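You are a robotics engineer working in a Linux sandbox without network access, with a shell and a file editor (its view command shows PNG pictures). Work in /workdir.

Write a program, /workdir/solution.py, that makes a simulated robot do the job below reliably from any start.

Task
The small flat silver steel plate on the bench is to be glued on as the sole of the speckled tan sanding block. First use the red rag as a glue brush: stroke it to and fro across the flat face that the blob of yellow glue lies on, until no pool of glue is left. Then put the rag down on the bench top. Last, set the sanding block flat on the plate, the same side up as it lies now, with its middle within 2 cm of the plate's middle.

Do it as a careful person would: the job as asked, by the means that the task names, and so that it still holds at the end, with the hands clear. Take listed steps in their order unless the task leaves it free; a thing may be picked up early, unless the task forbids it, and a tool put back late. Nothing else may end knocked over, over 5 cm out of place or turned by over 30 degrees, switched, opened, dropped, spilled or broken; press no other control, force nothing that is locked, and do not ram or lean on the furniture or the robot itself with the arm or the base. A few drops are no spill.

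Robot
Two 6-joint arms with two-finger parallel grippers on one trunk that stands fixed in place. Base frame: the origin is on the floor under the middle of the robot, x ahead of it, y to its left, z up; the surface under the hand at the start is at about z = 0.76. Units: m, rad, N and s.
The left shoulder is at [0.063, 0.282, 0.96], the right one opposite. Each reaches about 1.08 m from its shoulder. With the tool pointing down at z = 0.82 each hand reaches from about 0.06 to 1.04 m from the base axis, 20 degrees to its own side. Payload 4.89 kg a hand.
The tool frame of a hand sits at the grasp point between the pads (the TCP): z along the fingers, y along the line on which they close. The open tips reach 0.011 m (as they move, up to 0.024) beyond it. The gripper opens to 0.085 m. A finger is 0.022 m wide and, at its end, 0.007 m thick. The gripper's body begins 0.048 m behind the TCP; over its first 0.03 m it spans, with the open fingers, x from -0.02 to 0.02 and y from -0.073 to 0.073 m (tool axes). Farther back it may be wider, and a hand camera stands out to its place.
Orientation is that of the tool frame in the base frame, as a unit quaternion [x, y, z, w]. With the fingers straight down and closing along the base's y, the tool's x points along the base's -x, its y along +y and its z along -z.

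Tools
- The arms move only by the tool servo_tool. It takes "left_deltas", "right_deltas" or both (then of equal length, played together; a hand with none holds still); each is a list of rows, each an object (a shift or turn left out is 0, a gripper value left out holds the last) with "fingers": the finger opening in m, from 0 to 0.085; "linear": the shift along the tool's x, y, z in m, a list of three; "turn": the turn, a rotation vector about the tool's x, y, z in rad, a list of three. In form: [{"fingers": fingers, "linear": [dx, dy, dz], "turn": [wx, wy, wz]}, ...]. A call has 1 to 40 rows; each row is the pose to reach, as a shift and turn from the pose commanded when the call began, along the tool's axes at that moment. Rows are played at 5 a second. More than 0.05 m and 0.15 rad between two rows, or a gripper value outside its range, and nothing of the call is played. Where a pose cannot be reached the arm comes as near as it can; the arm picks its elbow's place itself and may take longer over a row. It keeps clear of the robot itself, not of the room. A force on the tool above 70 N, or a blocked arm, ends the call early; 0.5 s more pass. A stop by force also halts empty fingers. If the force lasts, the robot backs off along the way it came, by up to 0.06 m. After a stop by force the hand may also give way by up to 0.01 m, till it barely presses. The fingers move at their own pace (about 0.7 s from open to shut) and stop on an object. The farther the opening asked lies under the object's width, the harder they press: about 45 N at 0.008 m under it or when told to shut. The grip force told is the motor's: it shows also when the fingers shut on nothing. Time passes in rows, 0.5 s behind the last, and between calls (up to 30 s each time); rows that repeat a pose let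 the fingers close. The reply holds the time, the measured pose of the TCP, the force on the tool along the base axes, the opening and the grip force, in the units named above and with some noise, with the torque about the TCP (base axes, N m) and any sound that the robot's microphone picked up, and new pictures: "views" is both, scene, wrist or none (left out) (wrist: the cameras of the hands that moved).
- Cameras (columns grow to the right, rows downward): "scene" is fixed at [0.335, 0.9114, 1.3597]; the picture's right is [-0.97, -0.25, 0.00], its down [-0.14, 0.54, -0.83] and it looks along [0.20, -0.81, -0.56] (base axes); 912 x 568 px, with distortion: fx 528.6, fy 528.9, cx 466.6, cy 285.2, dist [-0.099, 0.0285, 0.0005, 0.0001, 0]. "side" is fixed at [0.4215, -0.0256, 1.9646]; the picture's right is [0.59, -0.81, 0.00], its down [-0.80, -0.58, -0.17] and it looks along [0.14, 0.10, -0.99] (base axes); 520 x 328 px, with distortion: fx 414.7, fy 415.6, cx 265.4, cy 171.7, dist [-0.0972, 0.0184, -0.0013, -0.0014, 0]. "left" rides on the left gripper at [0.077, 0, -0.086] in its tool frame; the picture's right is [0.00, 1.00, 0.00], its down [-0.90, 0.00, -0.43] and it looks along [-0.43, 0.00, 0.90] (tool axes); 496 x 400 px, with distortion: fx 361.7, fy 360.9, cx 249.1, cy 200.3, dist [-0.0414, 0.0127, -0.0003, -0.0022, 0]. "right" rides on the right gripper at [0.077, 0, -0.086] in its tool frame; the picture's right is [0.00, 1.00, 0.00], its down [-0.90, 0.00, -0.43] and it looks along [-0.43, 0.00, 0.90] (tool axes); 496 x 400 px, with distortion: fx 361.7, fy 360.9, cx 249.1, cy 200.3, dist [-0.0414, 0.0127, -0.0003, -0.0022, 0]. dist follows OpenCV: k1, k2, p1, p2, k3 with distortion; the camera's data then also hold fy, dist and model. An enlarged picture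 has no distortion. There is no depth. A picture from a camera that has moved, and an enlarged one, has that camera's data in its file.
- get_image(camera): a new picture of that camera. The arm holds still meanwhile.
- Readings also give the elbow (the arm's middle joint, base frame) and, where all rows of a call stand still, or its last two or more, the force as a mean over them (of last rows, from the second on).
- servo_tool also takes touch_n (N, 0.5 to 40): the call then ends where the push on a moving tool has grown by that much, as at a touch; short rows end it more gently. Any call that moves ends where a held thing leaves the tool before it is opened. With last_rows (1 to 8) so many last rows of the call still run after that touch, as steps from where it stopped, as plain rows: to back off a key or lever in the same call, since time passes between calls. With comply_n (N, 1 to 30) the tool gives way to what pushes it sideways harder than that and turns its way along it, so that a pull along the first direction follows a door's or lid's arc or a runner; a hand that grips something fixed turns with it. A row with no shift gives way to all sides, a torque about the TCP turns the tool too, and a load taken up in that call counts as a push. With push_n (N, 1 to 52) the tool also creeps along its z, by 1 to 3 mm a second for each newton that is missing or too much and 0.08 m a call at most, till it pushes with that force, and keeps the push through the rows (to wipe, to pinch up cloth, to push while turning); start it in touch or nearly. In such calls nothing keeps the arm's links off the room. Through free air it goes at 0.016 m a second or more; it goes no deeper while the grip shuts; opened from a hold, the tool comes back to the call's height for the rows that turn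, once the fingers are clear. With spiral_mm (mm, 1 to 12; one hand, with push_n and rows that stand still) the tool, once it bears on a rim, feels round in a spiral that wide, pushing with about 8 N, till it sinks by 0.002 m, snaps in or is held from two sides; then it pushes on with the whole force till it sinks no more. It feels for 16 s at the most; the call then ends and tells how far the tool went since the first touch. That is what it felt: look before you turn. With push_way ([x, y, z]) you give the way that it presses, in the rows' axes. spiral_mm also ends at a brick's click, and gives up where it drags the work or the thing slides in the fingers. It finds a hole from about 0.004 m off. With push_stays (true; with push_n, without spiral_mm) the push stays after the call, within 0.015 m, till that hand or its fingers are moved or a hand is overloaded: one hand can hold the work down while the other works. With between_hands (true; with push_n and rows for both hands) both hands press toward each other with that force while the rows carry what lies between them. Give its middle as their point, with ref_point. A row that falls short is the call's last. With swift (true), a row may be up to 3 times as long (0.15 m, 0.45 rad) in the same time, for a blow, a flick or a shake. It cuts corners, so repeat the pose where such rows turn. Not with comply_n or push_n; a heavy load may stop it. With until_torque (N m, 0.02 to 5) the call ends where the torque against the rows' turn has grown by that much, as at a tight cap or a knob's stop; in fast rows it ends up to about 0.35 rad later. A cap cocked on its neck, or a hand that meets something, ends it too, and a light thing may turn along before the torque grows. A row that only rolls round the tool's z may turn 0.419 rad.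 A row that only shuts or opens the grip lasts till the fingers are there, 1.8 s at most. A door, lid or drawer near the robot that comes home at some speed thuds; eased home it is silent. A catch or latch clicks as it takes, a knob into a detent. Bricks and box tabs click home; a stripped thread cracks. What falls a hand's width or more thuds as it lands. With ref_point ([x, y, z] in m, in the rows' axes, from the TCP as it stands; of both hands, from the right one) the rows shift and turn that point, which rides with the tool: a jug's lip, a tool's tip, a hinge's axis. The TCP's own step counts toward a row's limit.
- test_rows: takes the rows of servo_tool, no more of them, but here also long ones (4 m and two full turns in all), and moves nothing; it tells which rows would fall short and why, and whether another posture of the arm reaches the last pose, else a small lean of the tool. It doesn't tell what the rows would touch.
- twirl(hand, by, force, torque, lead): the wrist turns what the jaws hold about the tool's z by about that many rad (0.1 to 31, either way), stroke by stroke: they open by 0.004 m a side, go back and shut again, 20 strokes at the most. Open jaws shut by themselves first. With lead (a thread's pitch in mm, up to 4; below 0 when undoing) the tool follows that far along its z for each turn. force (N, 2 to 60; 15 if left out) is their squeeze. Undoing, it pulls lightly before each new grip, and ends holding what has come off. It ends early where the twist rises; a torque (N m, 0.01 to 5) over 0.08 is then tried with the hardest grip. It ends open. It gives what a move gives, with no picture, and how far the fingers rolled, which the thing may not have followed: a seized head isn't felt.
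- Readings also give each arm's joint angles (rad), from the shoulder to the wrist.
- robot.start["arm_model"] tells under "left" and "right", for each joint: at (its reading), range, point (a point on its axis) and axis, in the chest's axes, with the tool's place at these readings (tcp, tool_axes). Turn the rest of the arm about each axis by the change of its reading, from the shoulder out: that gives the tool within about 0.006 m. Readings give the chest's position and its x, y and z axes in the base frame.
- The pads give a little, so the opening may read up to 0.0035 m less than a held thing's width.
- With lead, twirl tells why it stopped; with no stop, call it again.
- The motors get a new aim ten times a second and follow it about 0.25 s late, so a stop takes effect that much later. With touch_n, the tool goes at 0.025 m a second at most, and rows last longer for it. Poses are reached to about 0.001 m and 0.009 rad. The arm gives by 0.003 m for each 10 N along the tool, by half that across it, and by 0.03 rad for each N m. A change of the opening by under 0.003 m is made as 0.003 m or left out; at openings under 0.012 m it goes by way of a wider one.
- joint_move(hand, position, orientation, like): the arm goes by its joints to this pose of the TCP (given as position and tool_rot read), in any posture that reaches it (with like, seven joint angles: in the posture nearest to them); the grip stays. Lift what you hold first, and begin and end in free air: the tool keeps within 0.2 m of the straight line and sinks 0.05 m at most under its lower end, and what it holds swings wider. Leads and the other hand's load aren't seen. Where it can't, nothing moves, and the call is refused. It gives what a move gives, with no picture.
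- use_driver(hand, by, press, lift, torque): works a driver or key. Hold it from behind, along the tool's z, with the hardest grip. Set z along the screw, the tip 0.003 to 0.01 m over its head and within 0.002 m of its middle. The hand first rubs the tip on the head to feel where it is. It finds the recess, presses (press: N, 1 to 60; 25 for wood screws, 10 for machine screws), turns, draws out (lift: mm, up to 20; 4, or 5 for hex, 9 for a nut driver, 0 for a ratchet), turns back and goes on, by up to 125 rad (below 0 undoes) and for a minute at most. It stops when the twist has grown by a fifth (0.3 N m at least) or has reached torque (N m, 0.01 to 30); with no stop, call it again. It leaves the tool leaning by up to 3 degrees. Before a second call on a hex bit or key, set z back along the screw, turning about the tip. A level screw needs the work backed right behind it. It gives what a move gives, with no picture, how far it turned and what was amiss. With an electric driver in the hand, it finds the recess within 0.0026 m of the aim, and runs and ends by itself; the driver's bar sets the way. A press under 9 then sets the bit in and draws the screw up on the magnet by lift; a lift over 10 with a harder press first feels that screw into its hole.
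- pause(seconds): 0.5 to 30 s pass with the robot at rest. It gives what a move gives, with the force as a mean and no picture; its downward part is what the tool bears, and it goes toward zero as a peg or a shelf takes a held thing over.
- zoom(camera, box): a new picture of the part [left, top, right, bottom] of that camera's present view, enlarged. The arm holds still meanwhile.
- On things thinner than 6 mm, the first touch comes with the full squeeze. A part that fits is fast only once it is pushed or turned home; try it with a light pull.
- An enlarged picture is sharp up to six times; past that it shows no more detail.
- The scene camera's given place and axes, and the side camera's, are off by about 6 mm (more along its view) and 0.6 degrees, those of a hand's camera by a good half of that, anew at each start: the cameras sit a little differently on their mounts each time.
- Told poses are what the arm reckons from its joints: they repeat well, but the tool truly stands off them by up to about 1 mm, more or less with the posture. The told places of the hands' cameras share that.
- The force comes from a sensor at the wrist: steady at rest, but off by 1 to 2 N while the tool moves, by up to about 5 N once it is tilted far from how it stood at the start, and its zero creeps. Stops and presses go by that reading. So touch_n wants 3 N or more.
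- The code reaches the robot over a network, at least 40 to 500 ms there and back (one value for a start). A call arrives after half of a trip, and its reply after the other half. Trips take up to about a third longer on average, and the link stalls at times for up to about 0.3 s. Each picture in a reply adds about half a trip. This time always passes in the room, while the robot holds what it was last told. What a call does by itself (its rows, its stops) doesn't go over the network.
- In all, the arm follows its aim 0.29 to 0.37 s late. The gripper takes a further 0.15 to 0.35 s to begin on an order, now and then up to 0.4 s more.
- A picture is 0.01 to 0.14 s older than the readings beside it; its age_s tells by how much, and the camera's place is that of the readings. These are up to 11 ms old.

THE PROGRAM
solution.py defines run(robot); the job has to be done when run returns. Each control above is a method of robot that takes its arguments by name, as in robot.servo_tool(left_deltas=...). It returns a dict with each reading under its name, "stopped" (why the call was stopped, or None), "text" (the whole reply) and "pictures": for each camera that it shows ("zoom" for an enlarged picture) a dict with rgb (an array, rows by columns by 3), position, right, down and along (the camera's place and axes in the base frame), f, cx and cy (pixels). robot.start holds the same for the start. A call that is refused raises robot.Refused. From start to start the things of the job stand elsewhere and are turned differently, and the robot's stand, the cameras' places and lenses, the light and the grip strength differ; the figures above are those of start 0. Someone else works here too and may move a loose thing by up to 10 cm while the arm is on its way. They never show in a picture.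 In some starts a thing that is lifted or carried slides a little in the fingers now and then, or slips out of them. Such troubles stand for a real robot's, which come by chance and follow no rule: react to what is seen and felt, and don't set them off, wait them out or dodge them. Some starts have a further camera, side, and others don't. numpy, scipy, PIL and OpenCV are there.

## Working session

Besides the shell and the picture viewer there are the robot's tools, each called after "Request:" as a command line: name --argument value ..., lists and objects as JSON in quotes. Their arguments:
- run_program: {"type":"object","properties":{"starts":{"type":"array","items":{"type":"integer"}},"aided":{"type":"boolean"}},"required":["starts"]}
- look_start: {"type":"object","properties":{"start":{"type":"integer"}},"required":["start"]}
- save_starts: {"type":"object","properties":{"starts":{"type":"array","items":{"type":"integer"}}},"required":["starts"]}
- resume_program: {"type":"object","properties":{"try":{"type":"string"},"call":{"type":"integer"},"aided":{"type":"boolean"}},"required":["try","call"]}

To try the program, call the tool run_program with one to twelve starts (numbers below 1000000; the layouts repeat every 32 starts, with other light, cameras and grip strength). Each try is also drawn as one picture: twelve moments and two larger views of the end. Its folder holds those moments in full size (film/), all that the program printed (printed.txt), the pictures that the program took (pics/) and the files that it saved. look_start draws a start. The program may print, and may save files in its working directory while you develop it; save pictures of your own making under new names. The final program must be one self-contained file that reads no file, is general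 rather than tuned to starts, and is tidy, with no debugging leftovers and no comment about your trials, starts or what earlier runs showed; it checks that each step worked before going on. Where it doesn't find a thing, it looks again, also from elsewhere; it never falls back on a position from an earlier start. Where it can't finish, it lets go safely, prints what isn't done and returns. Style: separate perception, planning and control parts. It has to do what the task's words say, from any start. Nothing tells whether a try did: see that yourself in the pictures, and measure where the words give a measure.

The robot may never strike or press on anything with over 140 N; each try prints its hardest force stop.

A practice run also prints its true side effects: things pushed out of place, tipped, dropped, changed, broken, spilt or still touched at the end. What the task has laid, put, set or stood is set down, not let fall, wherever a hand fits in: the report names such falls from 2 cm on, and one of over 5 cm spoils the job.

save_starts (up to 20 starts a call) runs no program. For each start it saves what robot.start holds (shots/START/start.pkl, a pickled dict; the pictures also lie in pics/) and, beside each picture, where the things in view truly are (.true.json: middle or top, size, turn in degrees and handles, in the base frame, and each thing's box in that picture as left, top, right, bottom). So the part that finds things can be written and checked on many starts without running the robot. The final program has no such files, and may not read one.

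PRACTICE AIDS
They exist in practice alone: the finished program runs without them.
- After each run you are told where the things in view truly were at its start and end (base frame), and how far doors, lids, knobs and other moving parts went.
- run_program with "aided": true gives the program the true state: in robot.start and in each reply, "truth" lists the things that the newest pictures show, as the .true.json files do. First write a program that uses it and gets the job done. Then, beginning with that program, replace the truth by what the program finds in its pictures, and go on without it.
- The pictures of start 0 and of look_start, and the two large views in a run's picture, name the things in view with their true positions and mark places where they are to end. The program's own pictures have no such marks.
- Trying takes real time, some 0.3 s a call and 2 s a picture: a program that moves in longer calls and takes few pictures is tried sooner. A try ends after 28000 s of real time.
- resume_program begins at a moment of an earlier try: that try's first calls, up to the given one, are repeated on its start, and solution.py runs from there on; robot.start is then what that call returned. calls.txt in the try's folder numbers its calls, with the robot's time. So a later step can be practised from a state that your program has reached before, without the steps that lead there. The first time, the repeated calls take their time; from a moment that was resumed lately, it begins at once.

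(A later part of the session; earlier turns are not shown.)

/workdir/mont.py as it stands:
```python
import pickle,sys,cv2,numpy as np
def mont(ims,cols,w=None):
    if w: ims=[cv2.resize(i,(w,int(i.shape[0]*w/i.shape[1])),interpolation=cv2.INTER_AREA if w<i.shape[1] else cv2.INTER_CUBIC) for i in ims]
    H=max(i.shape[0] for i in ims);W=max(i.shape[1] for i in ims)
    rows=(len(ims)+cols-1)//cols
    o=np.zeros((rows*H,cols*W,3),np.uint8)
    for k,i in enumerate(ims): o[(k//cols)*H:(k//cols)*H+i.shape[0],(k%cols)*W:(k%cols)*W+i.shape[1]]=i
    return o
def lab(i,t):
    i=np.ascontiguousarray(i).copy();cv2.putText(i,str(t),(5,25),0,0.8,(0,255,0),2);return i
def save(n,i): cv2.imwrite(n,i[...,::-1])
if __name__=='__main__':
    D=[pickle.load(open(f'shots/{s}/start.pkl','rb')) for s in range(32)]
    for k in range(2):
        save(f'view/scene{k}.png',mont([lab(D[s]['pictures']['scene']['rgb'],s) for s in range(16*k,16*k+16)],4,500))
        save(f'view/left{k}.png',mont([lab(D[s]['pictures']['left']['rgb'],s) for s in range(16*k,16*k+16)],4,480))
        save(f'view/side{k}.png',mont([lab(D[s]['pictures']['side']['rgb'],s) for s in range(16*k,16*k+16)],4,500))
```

View /workdir/view/m.png

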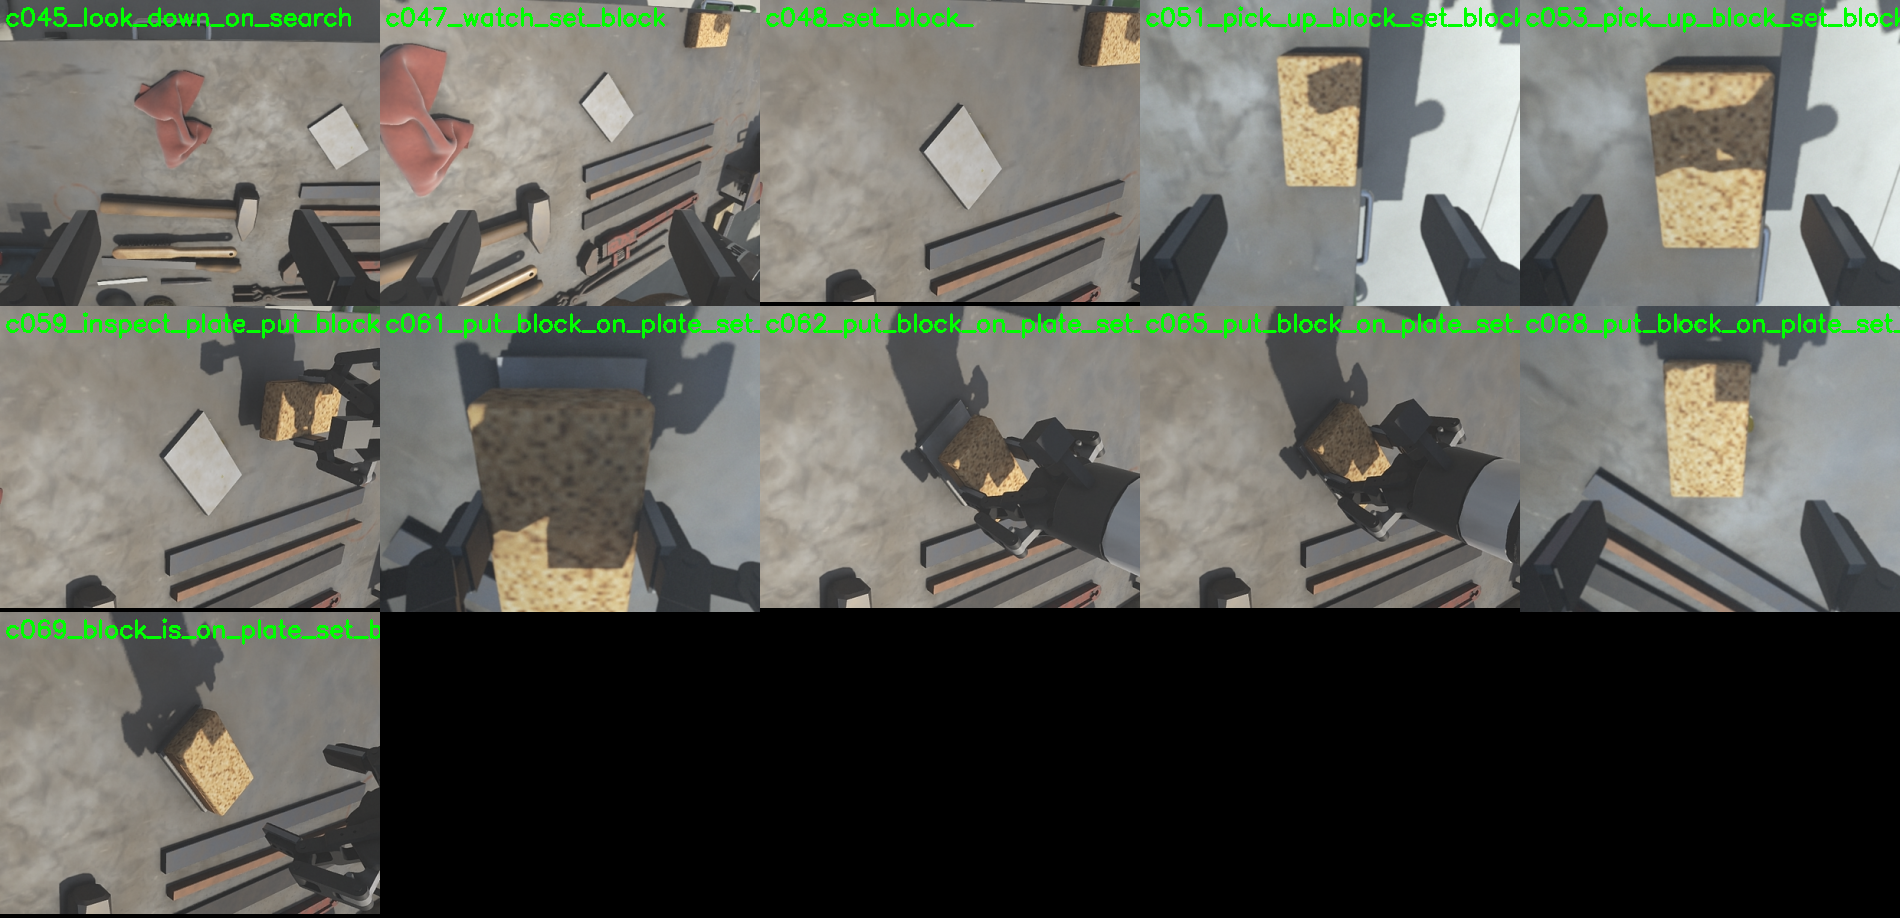

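```bash
cd /workdir && cat build.sh && cat src/a_head.py src/b_perception.py
```

```text
#!/bin/bash
cd /workdir
cat src/a_head.py src/b_perception.py src/c_planning.py src/d_control.py src/e_job.py > solution.py
[ "$1" = dev ] && cat src/z_dev.py >> solution.py
python3 -m py_compile solution.py
"""Spread the glue on the steel plate with the rag, put the rag down, set the block on the plate.

Perception finds the things in the hand cameras' pictures, planning turns what was seen into
strokes and grips, control moves the arms, and Job strings the steps together and checks each.
"""
from dataclasses import dataclass

import cv2
import numpy as np
from scipy.optimize import minimize
from scipy.spatial.transform import Rotation

BENCH_Z = 0.76
PLATE_SIZE = np.array([0.11, 0.07, 0.008])
BLOCK_SIZE = np.array([0.11, 0.062, 0.03])
PLATE_TOP = BENCH_Z + PLATE_SIZE[2]
RAG_TOP = BENCH_Z + 0.005


class Unfinished(Exception):
    """A step of the job cannot be completed."""


def turn_2d(yaw):
    return np.array([[np.cos(yaw), -np.sin(yaw)], [np.sin(yaw), np.cos(yaw)]])


def wrap_half(angle):
    """The same undirected line's angle, between -90 and 90 degrees."""
    return (angle + np.pi / 2) % np.pi - np.pi / 2


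def at_height(xy, z):
    xy = np.asarray(xy, float)
    return np.concatenate([xy, np.full(xy.shape[:-1] + (1,), z)], axis=-1)


@dataclass
class Place:
    """A thing's middle on the bench and the direction of its long side."""
    xy: np.ndarray
    yaw: float = 0.0

    def to_base(self, local):
        return self.xy + np.asarray(local, float) @ turn_2d(self.yaw).T

    def to_local(self, xy):
        return (np.asarray(xy, float) - self.xy) @ turn_2d(self.yaw)

    def corners(self, size):
        return self.to_base(np.array([[1, 1], [-1, 1], [-1, -1], [1, -1]]) * size[:2] / 2)

    def distance(self, other):
        return float(np.linalg.norm(self.xy - other.xy))


@dataclass
class Rag(Place):
    """The rag's place, with the points of the bench that it covers."""
    cover: np.ndarray = None


# --------------------------------------------------------------------------------------
# Perception
# --------------------------------------------------------------------------------------

def log_colours(rgb):
    return np.log(cv2.GaussianBlur(rgb.astype(np.float32), (0, 0), 1.0) + 8)


def colour_cast(rgb):
    """A camera's tint, from a wide view in which the grey bench is most of what is bright."""
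    logs = log_colours(rgb).reshape(-1, 3)
    level = logs.mean(axis=1, keepdims=True)
    return np.median((logs - level)[level[:, 0] > np.median(level)], axis=0)


class Picture:
    """A camera picture with colour measures that hardly change with light and shade."""

    def __init__(self, data, cast):
        self.data = data
        red, green, blue = np.moveaxis(log_colours(data["rgb"]) - cast, 2, 0)
        warm, yellow = red - green, green - blue
        self.red = warm - yellow
        self.tan = np.minimum(warm + yellow, 2 * yellow)
        self.glue = yellow - 2 * np.maximum(warm, 0)
        self.white = np.minimum(green, blue)
        self.light = green

    def project(self, points):
        data = self.data
        rays = np.asarray(points) - data["position"]
        depth = np.maximum(rays @ data["along"], 1e-3)
        x = np.clip(rays @ data["right"] / depth, -1.5, 1.5)
        y = np.clip(rays @ data["down"] / depth, -1.5, 1.5)
        k1, k2, p1, p2, k3 = data["dist"] if data.get("dist") is not None else np.zeros(5)
        r2 = x * x + y * y
        gain = 1 + r2 * (k1 + r2 * (k2 + r2 * k3))
        u = x * gain + 2 * p1 * x * y + p2 * (r2 + 2 * x * x)
        v = y * gain + 2 * p2 * x * y + p1 * (r2 + 2 * y * y)
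        return np.stack([data["cx"] + data["f"] * u,
                         data["cy"] + (data.get("fy") or data["f"]) * v], axis=-1)

    def shows(self, points, border=2):
        pixels = self.project(points)
        limit = np.array(self.red.shape[::-1]) - 1 - border
        return np.all((pixels >= border) & (pixels <= limit), axis=-1)

    def sample(self, layer, points):
        """A colour measure at a two-dimensional array of points in space."""
        pixels = self.project(points).astype(np.float32)
        return cv2.remap(layer, pixels, None, cv2.INTER_LINEAR, borderMode=cv2.BORDER_REPLICATE)

    def onto_plane(self, xy, z_from, z_to):
        """Where points at one height appear to lie on the plane at another."""
        eye = self.data["position"]
        return eye[:2] + (xy - eye[:2]) * (eye[2] - z_to) / (eye[2] - z_from)


class TopView:
    """A picture resampled as a square map of a level plane."""

    def __init__(self, picture, middle, reach, z, cell):
        self.picture, self.middle, self.cell = picture, middle, cell
        self.half = int(reach / cell)
        steps = np.arange(-self.half, self.half + 1) * cell
        self.points = at_height(middle.to_base(np.stack(np.meshgrid(steps, steps), axis=-1)), z)
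        self.seen = picture.shows(self.points)

    def layer(self, layer):
        return self.picture.sample(layer, self.points)

    def to_base(self, cells):
        return self.middle.to_base((np.asarray(cells, float) - self.half) * self.cell)

    def patches(self, mask, fill, thinnest):
        """The cells (column, row) of each patch, with gaps filled and thin parts cut away."""
        mask = (mask & self.seen).astype(np.uint8)
        for operation, width in ((cv2.MORPH_CLOSE, fill), (cv2.MORPH_OPEN, thinnest)):
            size = 2 * int(width / self.cell / 2) + 1
            disc = cv2.getStructuringElement(cv2.MORPH_ELLIPSE, (size, size))
            mask = cv2.morphologyEx(mask, operation, disc)
        count, labels = cv2.connectedComponents(mask)
        return [np.argwhere(labels == label)[:, ::-1].astype(np.int32) for label in range(1, count)]

    def bounding_box(self, cells):
        """The smallest rectangle round a patch: its place, length and width."""
        middle, sides, degrees = cv2.minAreaRect(cells)
        yaw = self.middle.yaw + np.radians(degrees + (90 if sides[0] < sides[1] else 0))
        return Place(self.to_base(middle), wrap_half(yaw)), max(sides) * self.cell, min(sides) * self.cell


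def edge_contrast(picture, layer, outline, z, gap, count=24):
    """Inside minus outside along each side of an anticlockwise outline, and where it is in view."""
    sides = np.roll(outline, -1, axis=0) - outline
    inward = sides[:, ::-1] * [-1, 1] / np.linalg.norm(sides, axis=1, keepdims=True)
    points = outline[:, None] + np.linspace(0.06, 0.94, count)[:, None] * sides[:, None]
    inside, outside = (at_height(points + sign * gap * inward[:, None], z) for sign in (1, -1))
    seen = picture.shows(inside) & picture.shows(outside)
    return (picture.sample(layer, inside) - picture.sample(layer, outside)) * seen, seen


def refine(score, place):
    """The nearby place at which score(place) is highest."""
    def shifted(step):
        return Place(place.xy + step[:2] * 0.001, place.yaw + step[2] * 0.02)

    simplex = np.vstack([np.zeros(3), 2 * np.eye(3)])
    best = minimize(lambda step: -score(shifted(step)), np.zeros(3), method="Nelder-Mead",
                    options={"initial_simplex": simplex, "xatol": 0.1, "fatol": 1e-3, "maxfev": 200})
    return shifted(best.x)


def plate_guesses(picture, around, reach, count=5):
    """Places where a plate-sized rectangle is lighter than its surroundings on every side."""
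    cell = 0.0025
    half_length, half_width = np.round(PLATE_SIZE[:2] / 2 / cell).astype(int)
    view = TopView(picture, Place(around), reach + 0.07, PLATE_TOP, cell)
    white = view.layer(picture.white)
    size = white.shape[::-1]
    best, best_turn = np.zeros(white.shape), np.zeros(white.shape)
    for degrees in range(0, 180, 4):
        turn = cv2.getRotationMatrix2D((view.half, view.half), degrees, 1)
        turned = cv2.warpAffine(white, turn, size, borderMode=cv2.BORDER_REPLICATE)
        sides = []
        for axis, offset, kernel in ((1, half_length, (1, 2 * half_width - 1)),
                                     (0, half_width, (2 * half_length - 1, 1))):
            rise = cv2.blur(np.tanh(np.gradient(turned, axis=axis) / 0.04), kernel)
            sides += [np.roll(rise, offset, axis), -np.roll(rise, -offset, axis)]
        score = (np.mean(sides, axis=0) + np.min(sides, axis=0)) / 2
        score = cv2.warpAffine(score, turn, size, flags=cv2.INTER_LINEAR | cv2.WARP_INVERSE_MAP)
        best_turn[score > best] = degrees
        best = np.maximum(best, score)
    best *= view.seen
    guesses = []
    for _ in range(count):
        row, column = np.unravel_index(best.argmax(), best.shape)
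        guesses.append(Place(view.to_base([column, row]), np.radians(best_turn[row, column])))
        best[max(row - 4, 0):row + 5, max(column - 4, 0):column + 5] = 0
    return guesses


def plate_likeness(picture, plate):
    """From 0 to 1: how clearly a grey, plate-sized face with sharp edges lies at this place."""
    step, _ = edge_contrast(picture, picture.white, plate.corners(PLATE_SIZE), PLATE_TOP, 0.002)
    slope, _ = edge_contrast(picture, picture.white, plate.corners(PLATE_SIZE - 0.014), PLATE_TOP, 0.003)
    sides = (np.tanh(step / 0.06) * (np.abs(slope) < 0.06)).mean(axis=1)
    rim = at_height(plate.to_base([[[u, v] for u in np.linspace(-0.048, 0.048, 12)]
                                   for v in (-0.028, 0.028)]), PLATE_TOP)
    tinted = (picture.sample(picture.tan, rim) > 0.14) | (picture.sample(picture.red, rim) > 0.14)
    return 0.0 if tinted.mean() > 0.5 else float(sides.mean() + np.sort(sides)[1]) / 2


def find_plate(picture, around, reach):
    def sharpness(plate):
        contrast, _ = edge_contrast(picture, picture.white, plate.corners(PLATE_SIZE), PLATE_TOP, 0.0015)
        return np.tanh(contrast / 0.15).mean()

    fits = [refine(sharpness, guess) for guess in plate_guesses(picture, around, reach)]
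    plate = max(fits, key=lambda fit: plate_likeness(picture, fit))
    return Place(plate.xy, wrap_half(plate.yaw)) if plate_likeness(picture, plate) > 0.6 else None


def find_glue(picture, plate):
    """Each patch of glue on the plate, as the points (in the plate's axes) of its square millimetres."""
    view = TopView(picture, plate, PLATE_SIZE[0] / 2, PLATE_TOP, 0.001)
    on_plate = np.all(np.abs(plate.to_local(view.points[..., :2])) < PLATE_SIZE[:2] / 2, axis=-1)
    patches = view.patches((view.layer(picture.glue) > 0.2) & on_plate, 0.003, 0.001)
    return [plate.to_local(view.to_base(cells)) for cells in patches]


def block_outline(picture, block, top):
    """The outline of the block's top and visible sides, as it appears on the plane of its top."""
    corners = block.corners(BLOCK_SIZE)
    points = np.vstack([corners, picture.onto_plane(corners, top - BLOCK_SIZE[2], top)])
    return points[cv2.convexHull(points.astype(np.float32), returnPoints=False).ravel()]


def fit_block(picture, guess, top):
    def sharpness(block, gap):
        outline = block_outline(picture, block, top)
        lengths = np.linalg.norm(np.roll(outline, -1, axis=0) - outline, axis=1)
        contrast, _ = edge_contrast(picture, picture.tan, outline, top, gap)
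        return np.average(np.tanh(contrast / 0.3).mean(axis=1), weights=lengths)

    for gap in (0.006, 0.002):
        guess = refine(lambda block: sharpness(block, gap), guess)
    return Place(guess.xy, wrap_half(guess.yaw))


def find_block(picture, around, reach, top=BENCH_Z + BLOCK_SIZE[2]):
    view = TopView(picture, Place(around), reach + 0.07, top, 0.002)
    tan = (view.layer(picture.tan) > 0.16) & (view.layer(picture.glue) < 0.3)
    found = []
    for cells in view.patches(tan, 0.006, 0.036):
        guess, length, width = view.bounding_box(cells)
        if not (0.095 < length < 0.145 and 0.05 < width < 0.095):
            continue
        block = fit_block(picture, guess, top)
        if picture.shows(at_height(block.corners(BLOCK_SIZE), top)).all():
            found.append(block)
    return min(found, key=lambda block: block.distance(Place(around)), default=None)


def find_rag(picture, around, reach):
    """The rag's place and the map points that it covers."""
    view = TopView(picture, Place(around), reach + 0.1, RAG_TOP, 0.003)
    patches = view.patches(view.layer(picture.red) > 0.15, 0.006, 0.04)
    cells = max(patches, key=len, default=())
    if len(cells) * view.cell ** 2 < 0.005:
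        return None
    return Rag(view.to_base(cells.mean(axis=0)), view.bounding_box(cells)[0].yaw, view.to_base(cells))


def rag_lies_at(picture, rag):
    """Whether the part of the bench ahead of the fingers is still red just where the rag was seen."""
    points = at_height(rag.cover, RAG_TOP)[None]
    ahead = picture.shows(points) & (picture.project(points)[..., 1] < picture.data["cy"] + 40)
    return ahead.any() and np.mean(picture.sample(picture.red, points)[ahead] > 0.12) > 0.85
```

```bash
cd /workdir && cat src/c_planning.py src/d_control.py
```

```text
# --------------------------------------------------------------------------------------
# Planning
# --------------------------------------------------------------------------------------

POOL_AREA = 12          # square millimetres from which a patch of glue counts as a pool
STROKE_END = 0.046      # farthest that the fingers go from the plate's middle, along it
MAX_YAW = np.radians(125)
FIRST_END = 0.008
FIRST_SPEED = 0.008


@dataclass
class Stroke:
    """The fingers' path over the plate, in the plate's axes."""
    path: list
    speed: float


def inward_stroke(pool, first_side):
    """A slow stroke from behind a pool toward the plate's middle.

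    The rag pushes a wave of glue ahead of it, so the stroke stops well short of the far end.
    """
    along, across = pool.mean(axis=0)
    side = np.sign(along) if abs(along) > 0.01 else first_side
    start = min(STROKE_END, (side * pool[:, 0]).max() + 0.02)
    end, speed = (FIRST_END, FIRST_SPEED) if len(pool) > 1000 else (-0.003, 0.012)
    return Stroke([[side * start, np.clip(across, -0.018, 0.018)], [side * end, 0.0]], speed)


def full_strokes(first_side):
    """Strokes to and fro from end to end, in lanes that cover the whole face."""
    lanes = (0.0, 0.0, 0.016, 0.016, -0.016, -0.016, 0.0)
    path = [[first_side * (-1) ** index * 0.04, lane] for index, lane in enumerate(lanes)]
    return Stroke(path + [[0.0, 0.0]], 0.035)


def pinch_place(rag, plate):
    """Where to pinch the rag, and the hand's yaw, so that both fingers land on level cloth."""
    if np.linalg.norm(rag.cover - plate.xy, axis=1).min() < 0.004 and rag.distance(plate) < 0.04:
        return Place(plate.xy, wrap_half(plate.yaw + np.pi / 2))
    local = rag.to_local(rag.cover)
    length, width = np.ptp(local, axis=0)
    yaw = rag.yaw if length > 1.2 * width else wrap_half(2 * rag.yaw) / 2
    clear = np.any(np.abs(plate.to_local(rag.cover)) > PLATE_SIZE[:2] / 2 + 0.035, axis=1)
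    spots = rag.cover[clear] if clear.any() else rag.cover
    return Place(spots[np.linalg.norm(spots - rag.xy, axis=1).argmin()], yaw)


def grip_yaw(block, plate):
    """The hand's yaw across the block from which the turn onto the plate is easiest on the wrist."""
    turn = wrap_half(plate.yaw - block.yaw)
    return min((block.yaw + half_turns * np.pi for half_turns in (-1, 0, 1)),
               key=lambda yaw: max(abs(yaw), abs(yaw + turn)) + 0.1 * abs(yaw + turn))


# --------------------------------------------------------------------------------------
# Control
# --------------------------------------------------------------------------------------

ROW_TIME = 0.2
ROWS_PER_CALL = 40
OPEN = 0.085
WIDE_VIEW_Z = BENCH_Z + 0.39


class Interrupted(Exception):
    """A move ended early because the arm was stopped or the held thing slipped out."""


def tool_axes(yaw, lean):
    """Fingers down, the tool's x against the direction yaw, then leaned about the base's x."""
    return Rotation.from_euler("zx", [yaw, lean]).as_matrix() @ np.diag([-1.0, 1.0, -1.0])


class Arm:
    """One arm with its gripper and hand camera."""

    def __init__(self, robot, readings, name):
        self.robot, self.readings, self.name = robot, readings, name
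        self.side = 1 if name == "left" else -1
        self.yaw, self.lean = float(np.arctan2(-self.axes[1, 0], -self.axes[0, 0])), 0.0
        self.held_width = None
        self.cast = None
        self.lens = None

    @property
    def position(self):
        return np.array(self.readings[self.name + "_position"])

    @property
    def axes(self):
        return Rotation.from_quat(self.readings[self.name + "_tool_rot"]).as_matrix()

    @property
    def opening(self):
        return self.readings[self.name + "_opening"]

    @property
    def holding(self):
        return self.held_width is not None

    def servo(self, rows, **options):
        """Play the rows; tells whether they were cut short."""
        self.readings.update(self.robot.servo_tool(**{self.name + "_deltas": rows}, **options))
        stopped = self.readings["stopped"] is not None
        if self.holding and stopped and "touch_n" not in options:
            self.readings.update(self.robot.pause(seconds=1.0))
        if self.holding and self.opening < self.held_width:
            self.held_width = None
            raise Interrupted(f"the {self.name} hand lost what it held")
        return stopped

    def follow(self, poses, fingers=None, **options):
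        """Go through poses (x, y, z, yaw, lean), one a row; tells whether they were cut short."""
        for first in range(0, len(poses), ROWS_PER_CALL):
            chunk = poses[first:first + ROWS_PER_CALL]
            position, axes = self.position, self.axes
            rows = [{"linear": (axes.T @ (pose[:3] - position)).tolist(),
                     "turn": Rotation.from_matrix(axes.T @ tool_axes(*pose[3:])).as_rotvec().tolist()}
                    for pose in chunk]
            if fingers is not None:
                rows[0]["fingers"] = fingers
            try:
                if self.servo(rows, **options):
                    return True
            finally:
                self.yaw, self.lean = min(
                    [(self.yaw, self.lean), *chunk[:, 3:]][::-1],
                    key=lambda angles: np.abs(tool_axes(*angles) - self.axes).sum())
        return False

    def path_to(self, points, speed, yaw=None, lean=None, eased=True):
        corners = np.vstack([self.position, *points])
        lengths = np.r_[0, np.cumsum(np.linalg.norm(np.diff(corners, axis=0), axis=1) + 1e-9)]
        start = np.array([self.yaw, self.lean])
        change = np.array([self.yaw if yaw is None else yaw, self.lean if lean is None else lean]) - start
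        count = max(lengths[-1] / (speed * ROW_TIME), np.linalg.norm(change) / 0.13)
        shares = np.linspace(0, 1, int(count * (1.5 if eased else 1)) + 2)[1:]
        if eased:
            shares = np.r_[shares ** 2 * (3 - 2 * shares), 1]
        positions = [np.interp(shares * lengths[-1], lengths, corners[:, axis]) for axis in range(3)]
        return np.column_stack([*positions, start + shares[:, None] * change])

    def move(self, *points, yaw=None, lean=None, fingers=None, speed=0.22):
        """Move through free air along the points."""
        if yaw is not None and abs(yaw - self.yaw) > 2.6:
            self.move(points[0], yaw=(yaw + self.yaw) / 2, speed=speed)
        if self.follow(self.path_to(points, speed, yaw, lean), fingers):
            raise Interrupted(f"the {self.name} arm was stopped: {self.readings['stopped']}")

    def rise(self, z, **options):
        self.move(at_height(self.position[:2], max(z, self.position[2])), **options)

    def travel(self, xy, z, **options):
        """Go to a point by way of the higher of the two heights."""
        top = max(z, self.position[2])
        self.move(at_height(self.position[:2], top), at_height(xy, top), at_height(xy, z), **options)

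    def touch_down(self, lowest, force, speed=0.02):
        """Go straight down till something is touched; tells whether that happened above lowest."""
        return self.follow(self.path_to([at_height(self.position[:2], lowest)], speed, eased=False),
                           touch_n=force)

    def rub(self, points, speed, force):
        """Slide through level points while pressing down."""
        path = self.path_to(at_height(points, self.position[2]), speed, eased=False)
        for first in range(0, len(path), ROWS_PER_CALL):
            path[:, 2] = self.position[2]
            if self.follow(path[first:first + ROWS_PER_CALL], push_n=force):
                raise Interrupted(f"the {self.name} arm was stopped: {self.readings['stopped']}")

    def grip(self, fingers, narrowest, widest, **options):
        """Shut the fingers; tells whether something of the expected width is between them."""
        self.servo([{"fingers": fingers}] * 6, **options)
        self.held_width = narrowest if narrowest < self.opening < widest else None
        return self.holding

    def release(self, fingers):
        self.held_width = None
        self.servo([{"fingers": fingers}] * 4)

    def look(self):
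        data = self.robot.get_image(camera=self.name)["pictures"][self.name]
        if self.cast is None:
            self.cast = colour_cast(data["rgb"])
        return Picture(data, self.cast)

    def look_down_on(self, xy):
        """A wide view from high above."""
        self.travel(xy - [0.08, 0], WIDE_VIEW_Z, yaw=0.0, lean=0.0)
        return self.look()

    def watch(self, xy):
        """An enlarged view of a place from this arm's side, out of the other hand's way."""
        post = at_height(xy + [-0.05, 0.27 * self.side], BENCH_Z + 0.29)
        if np.linalg.norm(self.position - post) > 0.04 or abs(self.lean) < 0.5:
            self.travel(post[:2], post[2], yaw=0.0, lean=-0.6 * self.side)
            self.lens = self.look()
        pixels = self.lens.project(at_height(Place(xy).corners(np.array([0.3, 0.3])), PLATE_TOP))
        size = np.array(self.lens.red.shape[::-1])
        box = np.clip([pixels.min(axis=0), pixels.max(axis=0)], 0, size).astype(int).ravel().tolist()
        return Picture(self.robot.zoom(camera=self.name, box=box)["pictures"]["zoom"], self.cast)
```

```bash
cd /workdir && cat src/e_job.py src/z_dev.py; ls runs; cat mg.py mx.py
```

```text
# --------------------------------------------------------------------------------------
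# The job
# --------------------------------------------------------------------------------------

TIP_REACH = 0.024       # how far the shut fingertips reach beyond the TCP
RAG_CARRY_Z = BENCH_Z + 0.15
BLOCK_GRIP_Z = BENCH_Z + BLOCK_SIZE[2]
BLOCK_CARRY_Z = BLOCK_GRIP_Z + 0.026
VIEWPOINTS = ((0.61, 0.4), (0.61, -0.1), (0.5, 0.5), (0.5, -0.3), (0.76, 0.3), (0.76, -0.2),
              (0.55, 0.2), (0.55, -0.05))


class Job:
    def __init__(self, robot):
        readings = dict(robot.start)
        self.arms = [Arm(robot, readings, name) for name in ("left", "right")]
        self.plate = self.block = self.rag = None
        self.wiper = self.carrier = None
        self.rag_home = None

    def other(self, arm):
        return self.arms[arm is self.arms[0]]

    def survey(self):
        """Find the three things and give the rag and the block a hand each."""
        for xy in np.array(VIEWPOINTS):
            picture = self.arms[int(xy[1] < 0)].look_down_on(xy)
            plate = None if self.plate else find_plate(picture, xy, 0.33)
            if plate and sum(map(len, find_glue(picture, plate))) > 100:
                self.plate = plate
            self.block = self.block or find_block(picture, xy, 0.35)
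            self.rag = self.rag or find_rag(picture, xy, 0.3)
            if self.plate and self.block and self.rag and all(a.cast is not None for a in self.arms):
                self.wiper = self.arms[int(self.rag.xy[1] < self.plate.xy[1])]
                self.carrier = self.other(self.wiper)
                return
        raise Unfinished("the plate with its glue, the block and the rag were not all found")

    def search(self, arm, finder, near, name):
        """Look for a thing from high above, first where it is expected and then round about."""
        if abs(self.other(arm).position[1] - near[1]) < 0.45:
            self.other(arm).travel([0.5, np.clip(near[1] - 0.45 * arm.side, -0.45, 0.6)],
                                   WIDE_VIEW_Z, yaw=0.0, lean=0.0)
        for shift in ((0, 0), (-0.12, 0), (0, 0.15), (0, -0.15), (0.12, 0)):
            xy = np.clip(near + shift, [0.45, -0.35], [0.8, 0.62])
            found = finder(arm.look_down_on(xy), near, 0.3)
            if found:
                return found
        raise Unfinished(f"the {name} cannot be found")

    def inspect_plate(self, watcher):
        """Update the plate's place from the watching hand's camera and give that picture."""
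        for shift in ((0, 0), (0.07, 0), (-0.07, 0), (0, 0.08 * watcher.side)):
            picture = watcher.watch(self.plate.xy + shift)
            plate = find_plate(picture, self.plate.xy, 0.14)
            if plate and picture.shows(at_height(plate.corners(PLATE_SIZE), PLATE_TOP)).all():
                self.plate = plate
                return picture
        raise Unfinished("the plate cannot be seen")

    # The rag

    def pick_up_rag(self):
        arm = self.wiper
        for _ in range(5):
            arm.rise(RAG_CARRY_Z, fingers=OPEN)
            arm.travel(self.rag.xy - [0.05, 0], BENCH_Z + 0.24, yaw=0.0, lean=0.0)
            self.rag = (find_rag(arm.look(), self.rag.xy, 0.2)
                        or self.search(arm, find_rag, self.rag.xy, "rag"))
            pinch = pinch_place(self.rag, self.plate)
            arm.travel(pinch.xy, BENCH_Z + 0.065, yaw=pinch.yaw, fingers=0.06)
            if not rag_lies_at(arm.look(), self.rag):
                continue
            if not arm.touch_down(BENCH_Z + 0.008, force=4):
                continue
            if arm.grip(0.0, 0.002, 0.03, push_n=8):
                if self.rag_home is None:
                    self.rag_home = pinch
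                arm.rise(RAG_CARRY_Z, speed=0.12)
                return
        raise Unfinished("the rag cannot be picked up")

    def carry_rag(self, xy, yaw):
        self.wiper.travel(xy, RAG_CARRY_Z, yaw=yaw, speed=0.15)

    def stroke(self, stroke):
        arm = self.wiper
        path = self.plate.to_base(stroke.path)
        arm.travel(path[0], RAG_CARRY_Z, speed=0.12)
        arm.move(at_height(path[0], PLATE_TOP + TIP_REACH + 0.03), speed=0.07)
        arm.touch_down(BENCH_Z + TIP_REACH, force=3)
        arm.rub(path[1:], stroke.speed, force=4)
        arm.rise(RAG_CARRY_Z, speed=0.1)

    def lost_rag(self, trouble):
        print(f"Trying again: {trouble}.")
        if not self.wiper.holding:
            self.rag = Rag(self.wiper.position[:2])

    def spread_glue(self):
        """Stroke the pools inward till they are gone, then stroke over the whole face."""
        arm, watcher = self.wiper, self.other(self.wiper)
        face_done = False
        for _ in range(14):
            try:
                if not arm.holding:
                    self.pick_up_rag()
                yaw = self.plate.yaw + np.pi / 2
                yaw = min((yaw, yaw - np.pi), key=lambda y: abs(y) + 0.2 * abs(y - arm.yaw))
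                self.carry_rag(self.plate.xy + [0, arm.side * (0.13 + 0.04 * abs(np.sin(yaw)))], yaw)
                before = self.plate
                glue = find_glue(self.inspect_plate(watcher), self.plate)
                if self.plate.distance(before) > 0.025 or abs(wrap_half(self.plate.yaw - before.yaw)) > 0.2:
                    continue
                pool = max(glue, key=len, default=())
                block_side = 1 if self.plate.to_local(self.block.xy)[0] > 0 else -1
                if len(pool) >= POOL_AREA * (1 if face_done else 3):
                    self.stroke(inward_stroke(pool, -block_side))
                elif not face_done:
                    self.stroke(full_strokes(-block_side))
                    face_done = True
                else:
                    return
            except Interrupted as trouble:
                self.lost_rag(trouble)
        raise Unfinished("a pool of glue is still on the plate")

    def put_rag_down(self):
        arm, home = self.wiper, self.rag_home
        for _ in range(4):
            try:
                if not arm.holding:
                    self.pick_up_rag()
                self.carry_rag(home.xy, home.yaw)
                arm.move(at_height(home.xy, BENCH_Z + TIP_REACH + 0.035), speed=0.07)
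                arm.touch_down(BENCH_Z + TIP_REACH, force=3)
                arm.release(0.05)
                arm.rise(RAG_CARRY_Z, speed=0.1, fingers=OPEN)
                self.rag = self.search(arm, find_rag, home.xy, "rag")
                if self.rag.distance(home) < 0.06:
                    return
            except Interrupted as trouble:
                self.lost_rag(trouble)
        raise Unfinished("the rag is not put down where it belongs")

    # The block

    def pick_up_block(self):
        """Close in on the block, looking at it again at each height, and grip it across its width."""
        arm = self.carrier
        heights = [0.15, 0.075]
        for _ in range(8):
            arm.rise(BENCH_Z + 0.075, fingers=OPEN)
            for height in heights:
                arm.travel(self.block.xy, BENCH_Z + height, yaw=grip_yaw(self.block, self.plate), lean=0.0)
                before, self.block = self.block, find_block(arm.look(), self.block.xy, 0.12)
                if self.block is None:
                    self.block = self.search(arm, find_block, before.xy, "block")
                if self.block.distance(before) > 0.015:
                    break
            else:
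                yaw = arm.yaw + wrap_half(self.block.yaw - arm.yaw)
                arm.move(at_height(self.block.xy, BLOCK_GRIP_Z + 0.025), yaw=yaw, speed=0.08)
                if arm.touch_down(BLOCK_GRIP_Z, force=6, speed=0.025):
                    continue
                if arm.grip(BLOCK_SIZE[1] - 0.012, BLOCK_SIZE[1] - 0.008, BLOCK_SIZE[1] + 0.006):
                    arm.rise(BLOCK_CARRY_Z, speed=0.06)
                    return
        raise Unfinished("the block cannot be picked up")

    def put_block_on_plate(self):
        arm, watcher = self.carrier, self.other(self.carrier)
        away = arm.position[:2] - self.plate.xy
        if np.linalg.norm(away) < 0.09:
            away = np.array([0.0, arm.side])
        arm.move(at_height(self.plate.xy + 0.13 * away / np.linalg.norm(away), BLOCK_CARRY_Z), speed=0.12)
        self.inspect_plate(watcher)
        arm.move(at_height(self.plate.xy, BLOCK_CARRY_Z),
                 yaw=arm.yaw + wrap_half(self.plate.yaw - arm.yaw), speed=0.1)
        arm.look()
        picture = watcher.watch(self.plate.xy)
        block = fit_block(picture, Place(arm.position[:2], arm.yaw), arm.position[2])
        print("held", block, self.plate)
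        arm.move(at_height(arm.position[:2] + self.plate.xy - block.xy, BLOCK_CARRY_Z - 0.005),
                 yaw=arm.yaw + wrap_half(self.plate.yaw - block.yaw), speed=0.05)
        arm.touch_down(BLOCK_GRIP_Z - 0.005, force=6, speed=0.012)
        watcher.watch(self.plate.xy)
        arm.release(OPEN)
        self.block = Place(arm.position[:2], arm.yaw)
        arm.rise(BENCH_Z + 0.15, speed=0.12)
        arm.look()

    def block_is_on_plate(self):
        picture = self.other(self.carrier).watch(self.plate.xy)
        block = find_block(picture, self.plate.xy, 0.1, top=PLATE_TOP + BLOCK_SIZE[2])
        print("placed", block, self.plate)
        return block is not None and block.distance(self.plate) < 0.01

    def set_block(self):
        self.other(self.carrier).watch(self.plate.xy)
        for _ in range(2):
            try:
                if not self.carrier.holding:
                    self.pick_up_block()
                self.put_block_on_plate()
                if self.block_is_on_plate():
                    return
            except Interrupted as trouble:
                print(f"Trying again: {trouble}.")
                self.block = Place(self.carrier.position[:2], self.carrier.yaw)
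        raise Unfinished("the block is not set on the plate")


def run(robot):
    job = Job(robot)
    try:
        job.survey()
        job.spread_glue()
        job.put_rag_down()
        job.set_block()
        print("Done.")
    except (Unfinished, Interrupted, robot.Refused) as trouble:
        print(f"Not done: {trouble}.")


# ---- dev logging ----
import pickle as _pk, sys as _sys
_LOG=open('log.txt','w')
def _log(*a): print(*a,file=_LOG,flush=True)
np.set_printoptions(precision=4,suppress=True)
_run=run
class _Spy:
    def __init__(s,r): s.r=r; s.start=r.start; s.Refused=r.Refused; s.n=0
    def __getattr__(s,k):
        f=getattr(s.r,k)
        def g(**kw):
            o=f(**kw); s.n+=1
            fr=_sys._getframe(1); st=[]
            while fr and len(st)<6 and fr.f_code.co_name!='run': st.append(fr.f_code.co_name); fr=fr.f_back
            h='left' if 'left_deltas' in kw else 'right' if 'right_deltas' in kw else None
            who='<'.join(x for x in st if x not in('servo','follow'))
            if h:
                ex=[x for x in o['text'].split('\n') if not x.startswith(('left_','right_','chest','t:','stopped in','left joints allow','right joints allow'))]
                _log(s.n,f"t={o['t']:.1f} {h} {who} p={o[h+'_position']} F={o[h+'_force']} op={o[h+'_opening']} g={o[h+'_grasp_force']}",(o['stopped'] or '')[:130].replace('the force on the tool changed by as much as was asked; the commanded pose now lies on the row','TOUCH'),ex or '')
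            else:
                _log(s.n,k,kw.get('camera',''),who)
            if o.get('pictures'):
                p=dict(list(o['pictures'].values())[0]); cv2.imwrite(f"c{s.n:03d}_{st[1] if len(st)>1 else ''}_{st[2] if len(st)>2 else ''}.png",p.pop('rgb')[...,::-1])
                _pk.dump(dict(cam=p,truth=o.get('truth'),who=st,kw=kw,read={k:v for k,v in o.items() if k.startswith(('left_','right_'))}),open(f'c{s.n:03d}.pkl','wb'))
            return o
        return g
_fg=find_glue
_n=[0]
def find_glue(picture,plate):
    g=_fg(picture,plate)
    _log('   plate',plate,'like',round(plate_likeness(picture,plate),2),'glue',[(len(p),(p.mean(0)*1000).round().tolist()) for p in g])
    v=TopView(picture,plate,0.075,PLATE_TOP,0.0005); _n[0]+=1
    cv2.imwrite(f'g{_n[0]:02d}.png',v.layer(picture.data['rgb'])[40:-40,:,::-1][::-1])
    return g
def run(robot):
    global FIRST_END,FIRST_SPEED
    #VAR
    _run(_Spy(robot))
003_start8
004_start8
005_start8
006_start0
006_start1
006_start2
006_start7
009_start20
009_start22
009_start27
009_start3
import sys,glob,cv2,os
from mont import *
ds=sorted(d for q in sys.argv[1:] for d in glob.glob('runs/'+q))
rows=[sorted(glob.glob(d+'/g*.png')) for d in ds]; n=max(map(len,rows))
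ims=[]
for d,r in zip(ds,rows):
    ims+=[lab(cv2.imread(f)[...,::-1],d.split('start')[1] if i==0 else '') for i,f in enumerate(r)]+[np.zeros((221,301,3),np.uint8)]*(n-len(r))
save('view/m.png',mont(ims,n,min(260,1900//n)))
import sys,glob,cv2,os
from mont import *
d=sys.argv[1]; pat=sys.argv[2] if len(sys.argv)>2 else 'x*.png'
cols=int(sys.argv[3]) if len(sys.argv)>3 else 3
w=int(sys.argv[4]) if len(sys.argv)>4 else 560
fs=sorted(f for q in pat.split(',') for f in glob.glob(os.path.join(d,q)))
save('view/m.png',mont([lab(cv2.resize(cv2.imread(f),None,fx=w/cv2.imread(f).shape[1],fy=w/cv2.imread(f).shape[1],interpolation=cv2.INTER_AREA)[...,::-1],os.path.basename(f)[:-4]) for f in fs],cols))
print(len(fs))
```

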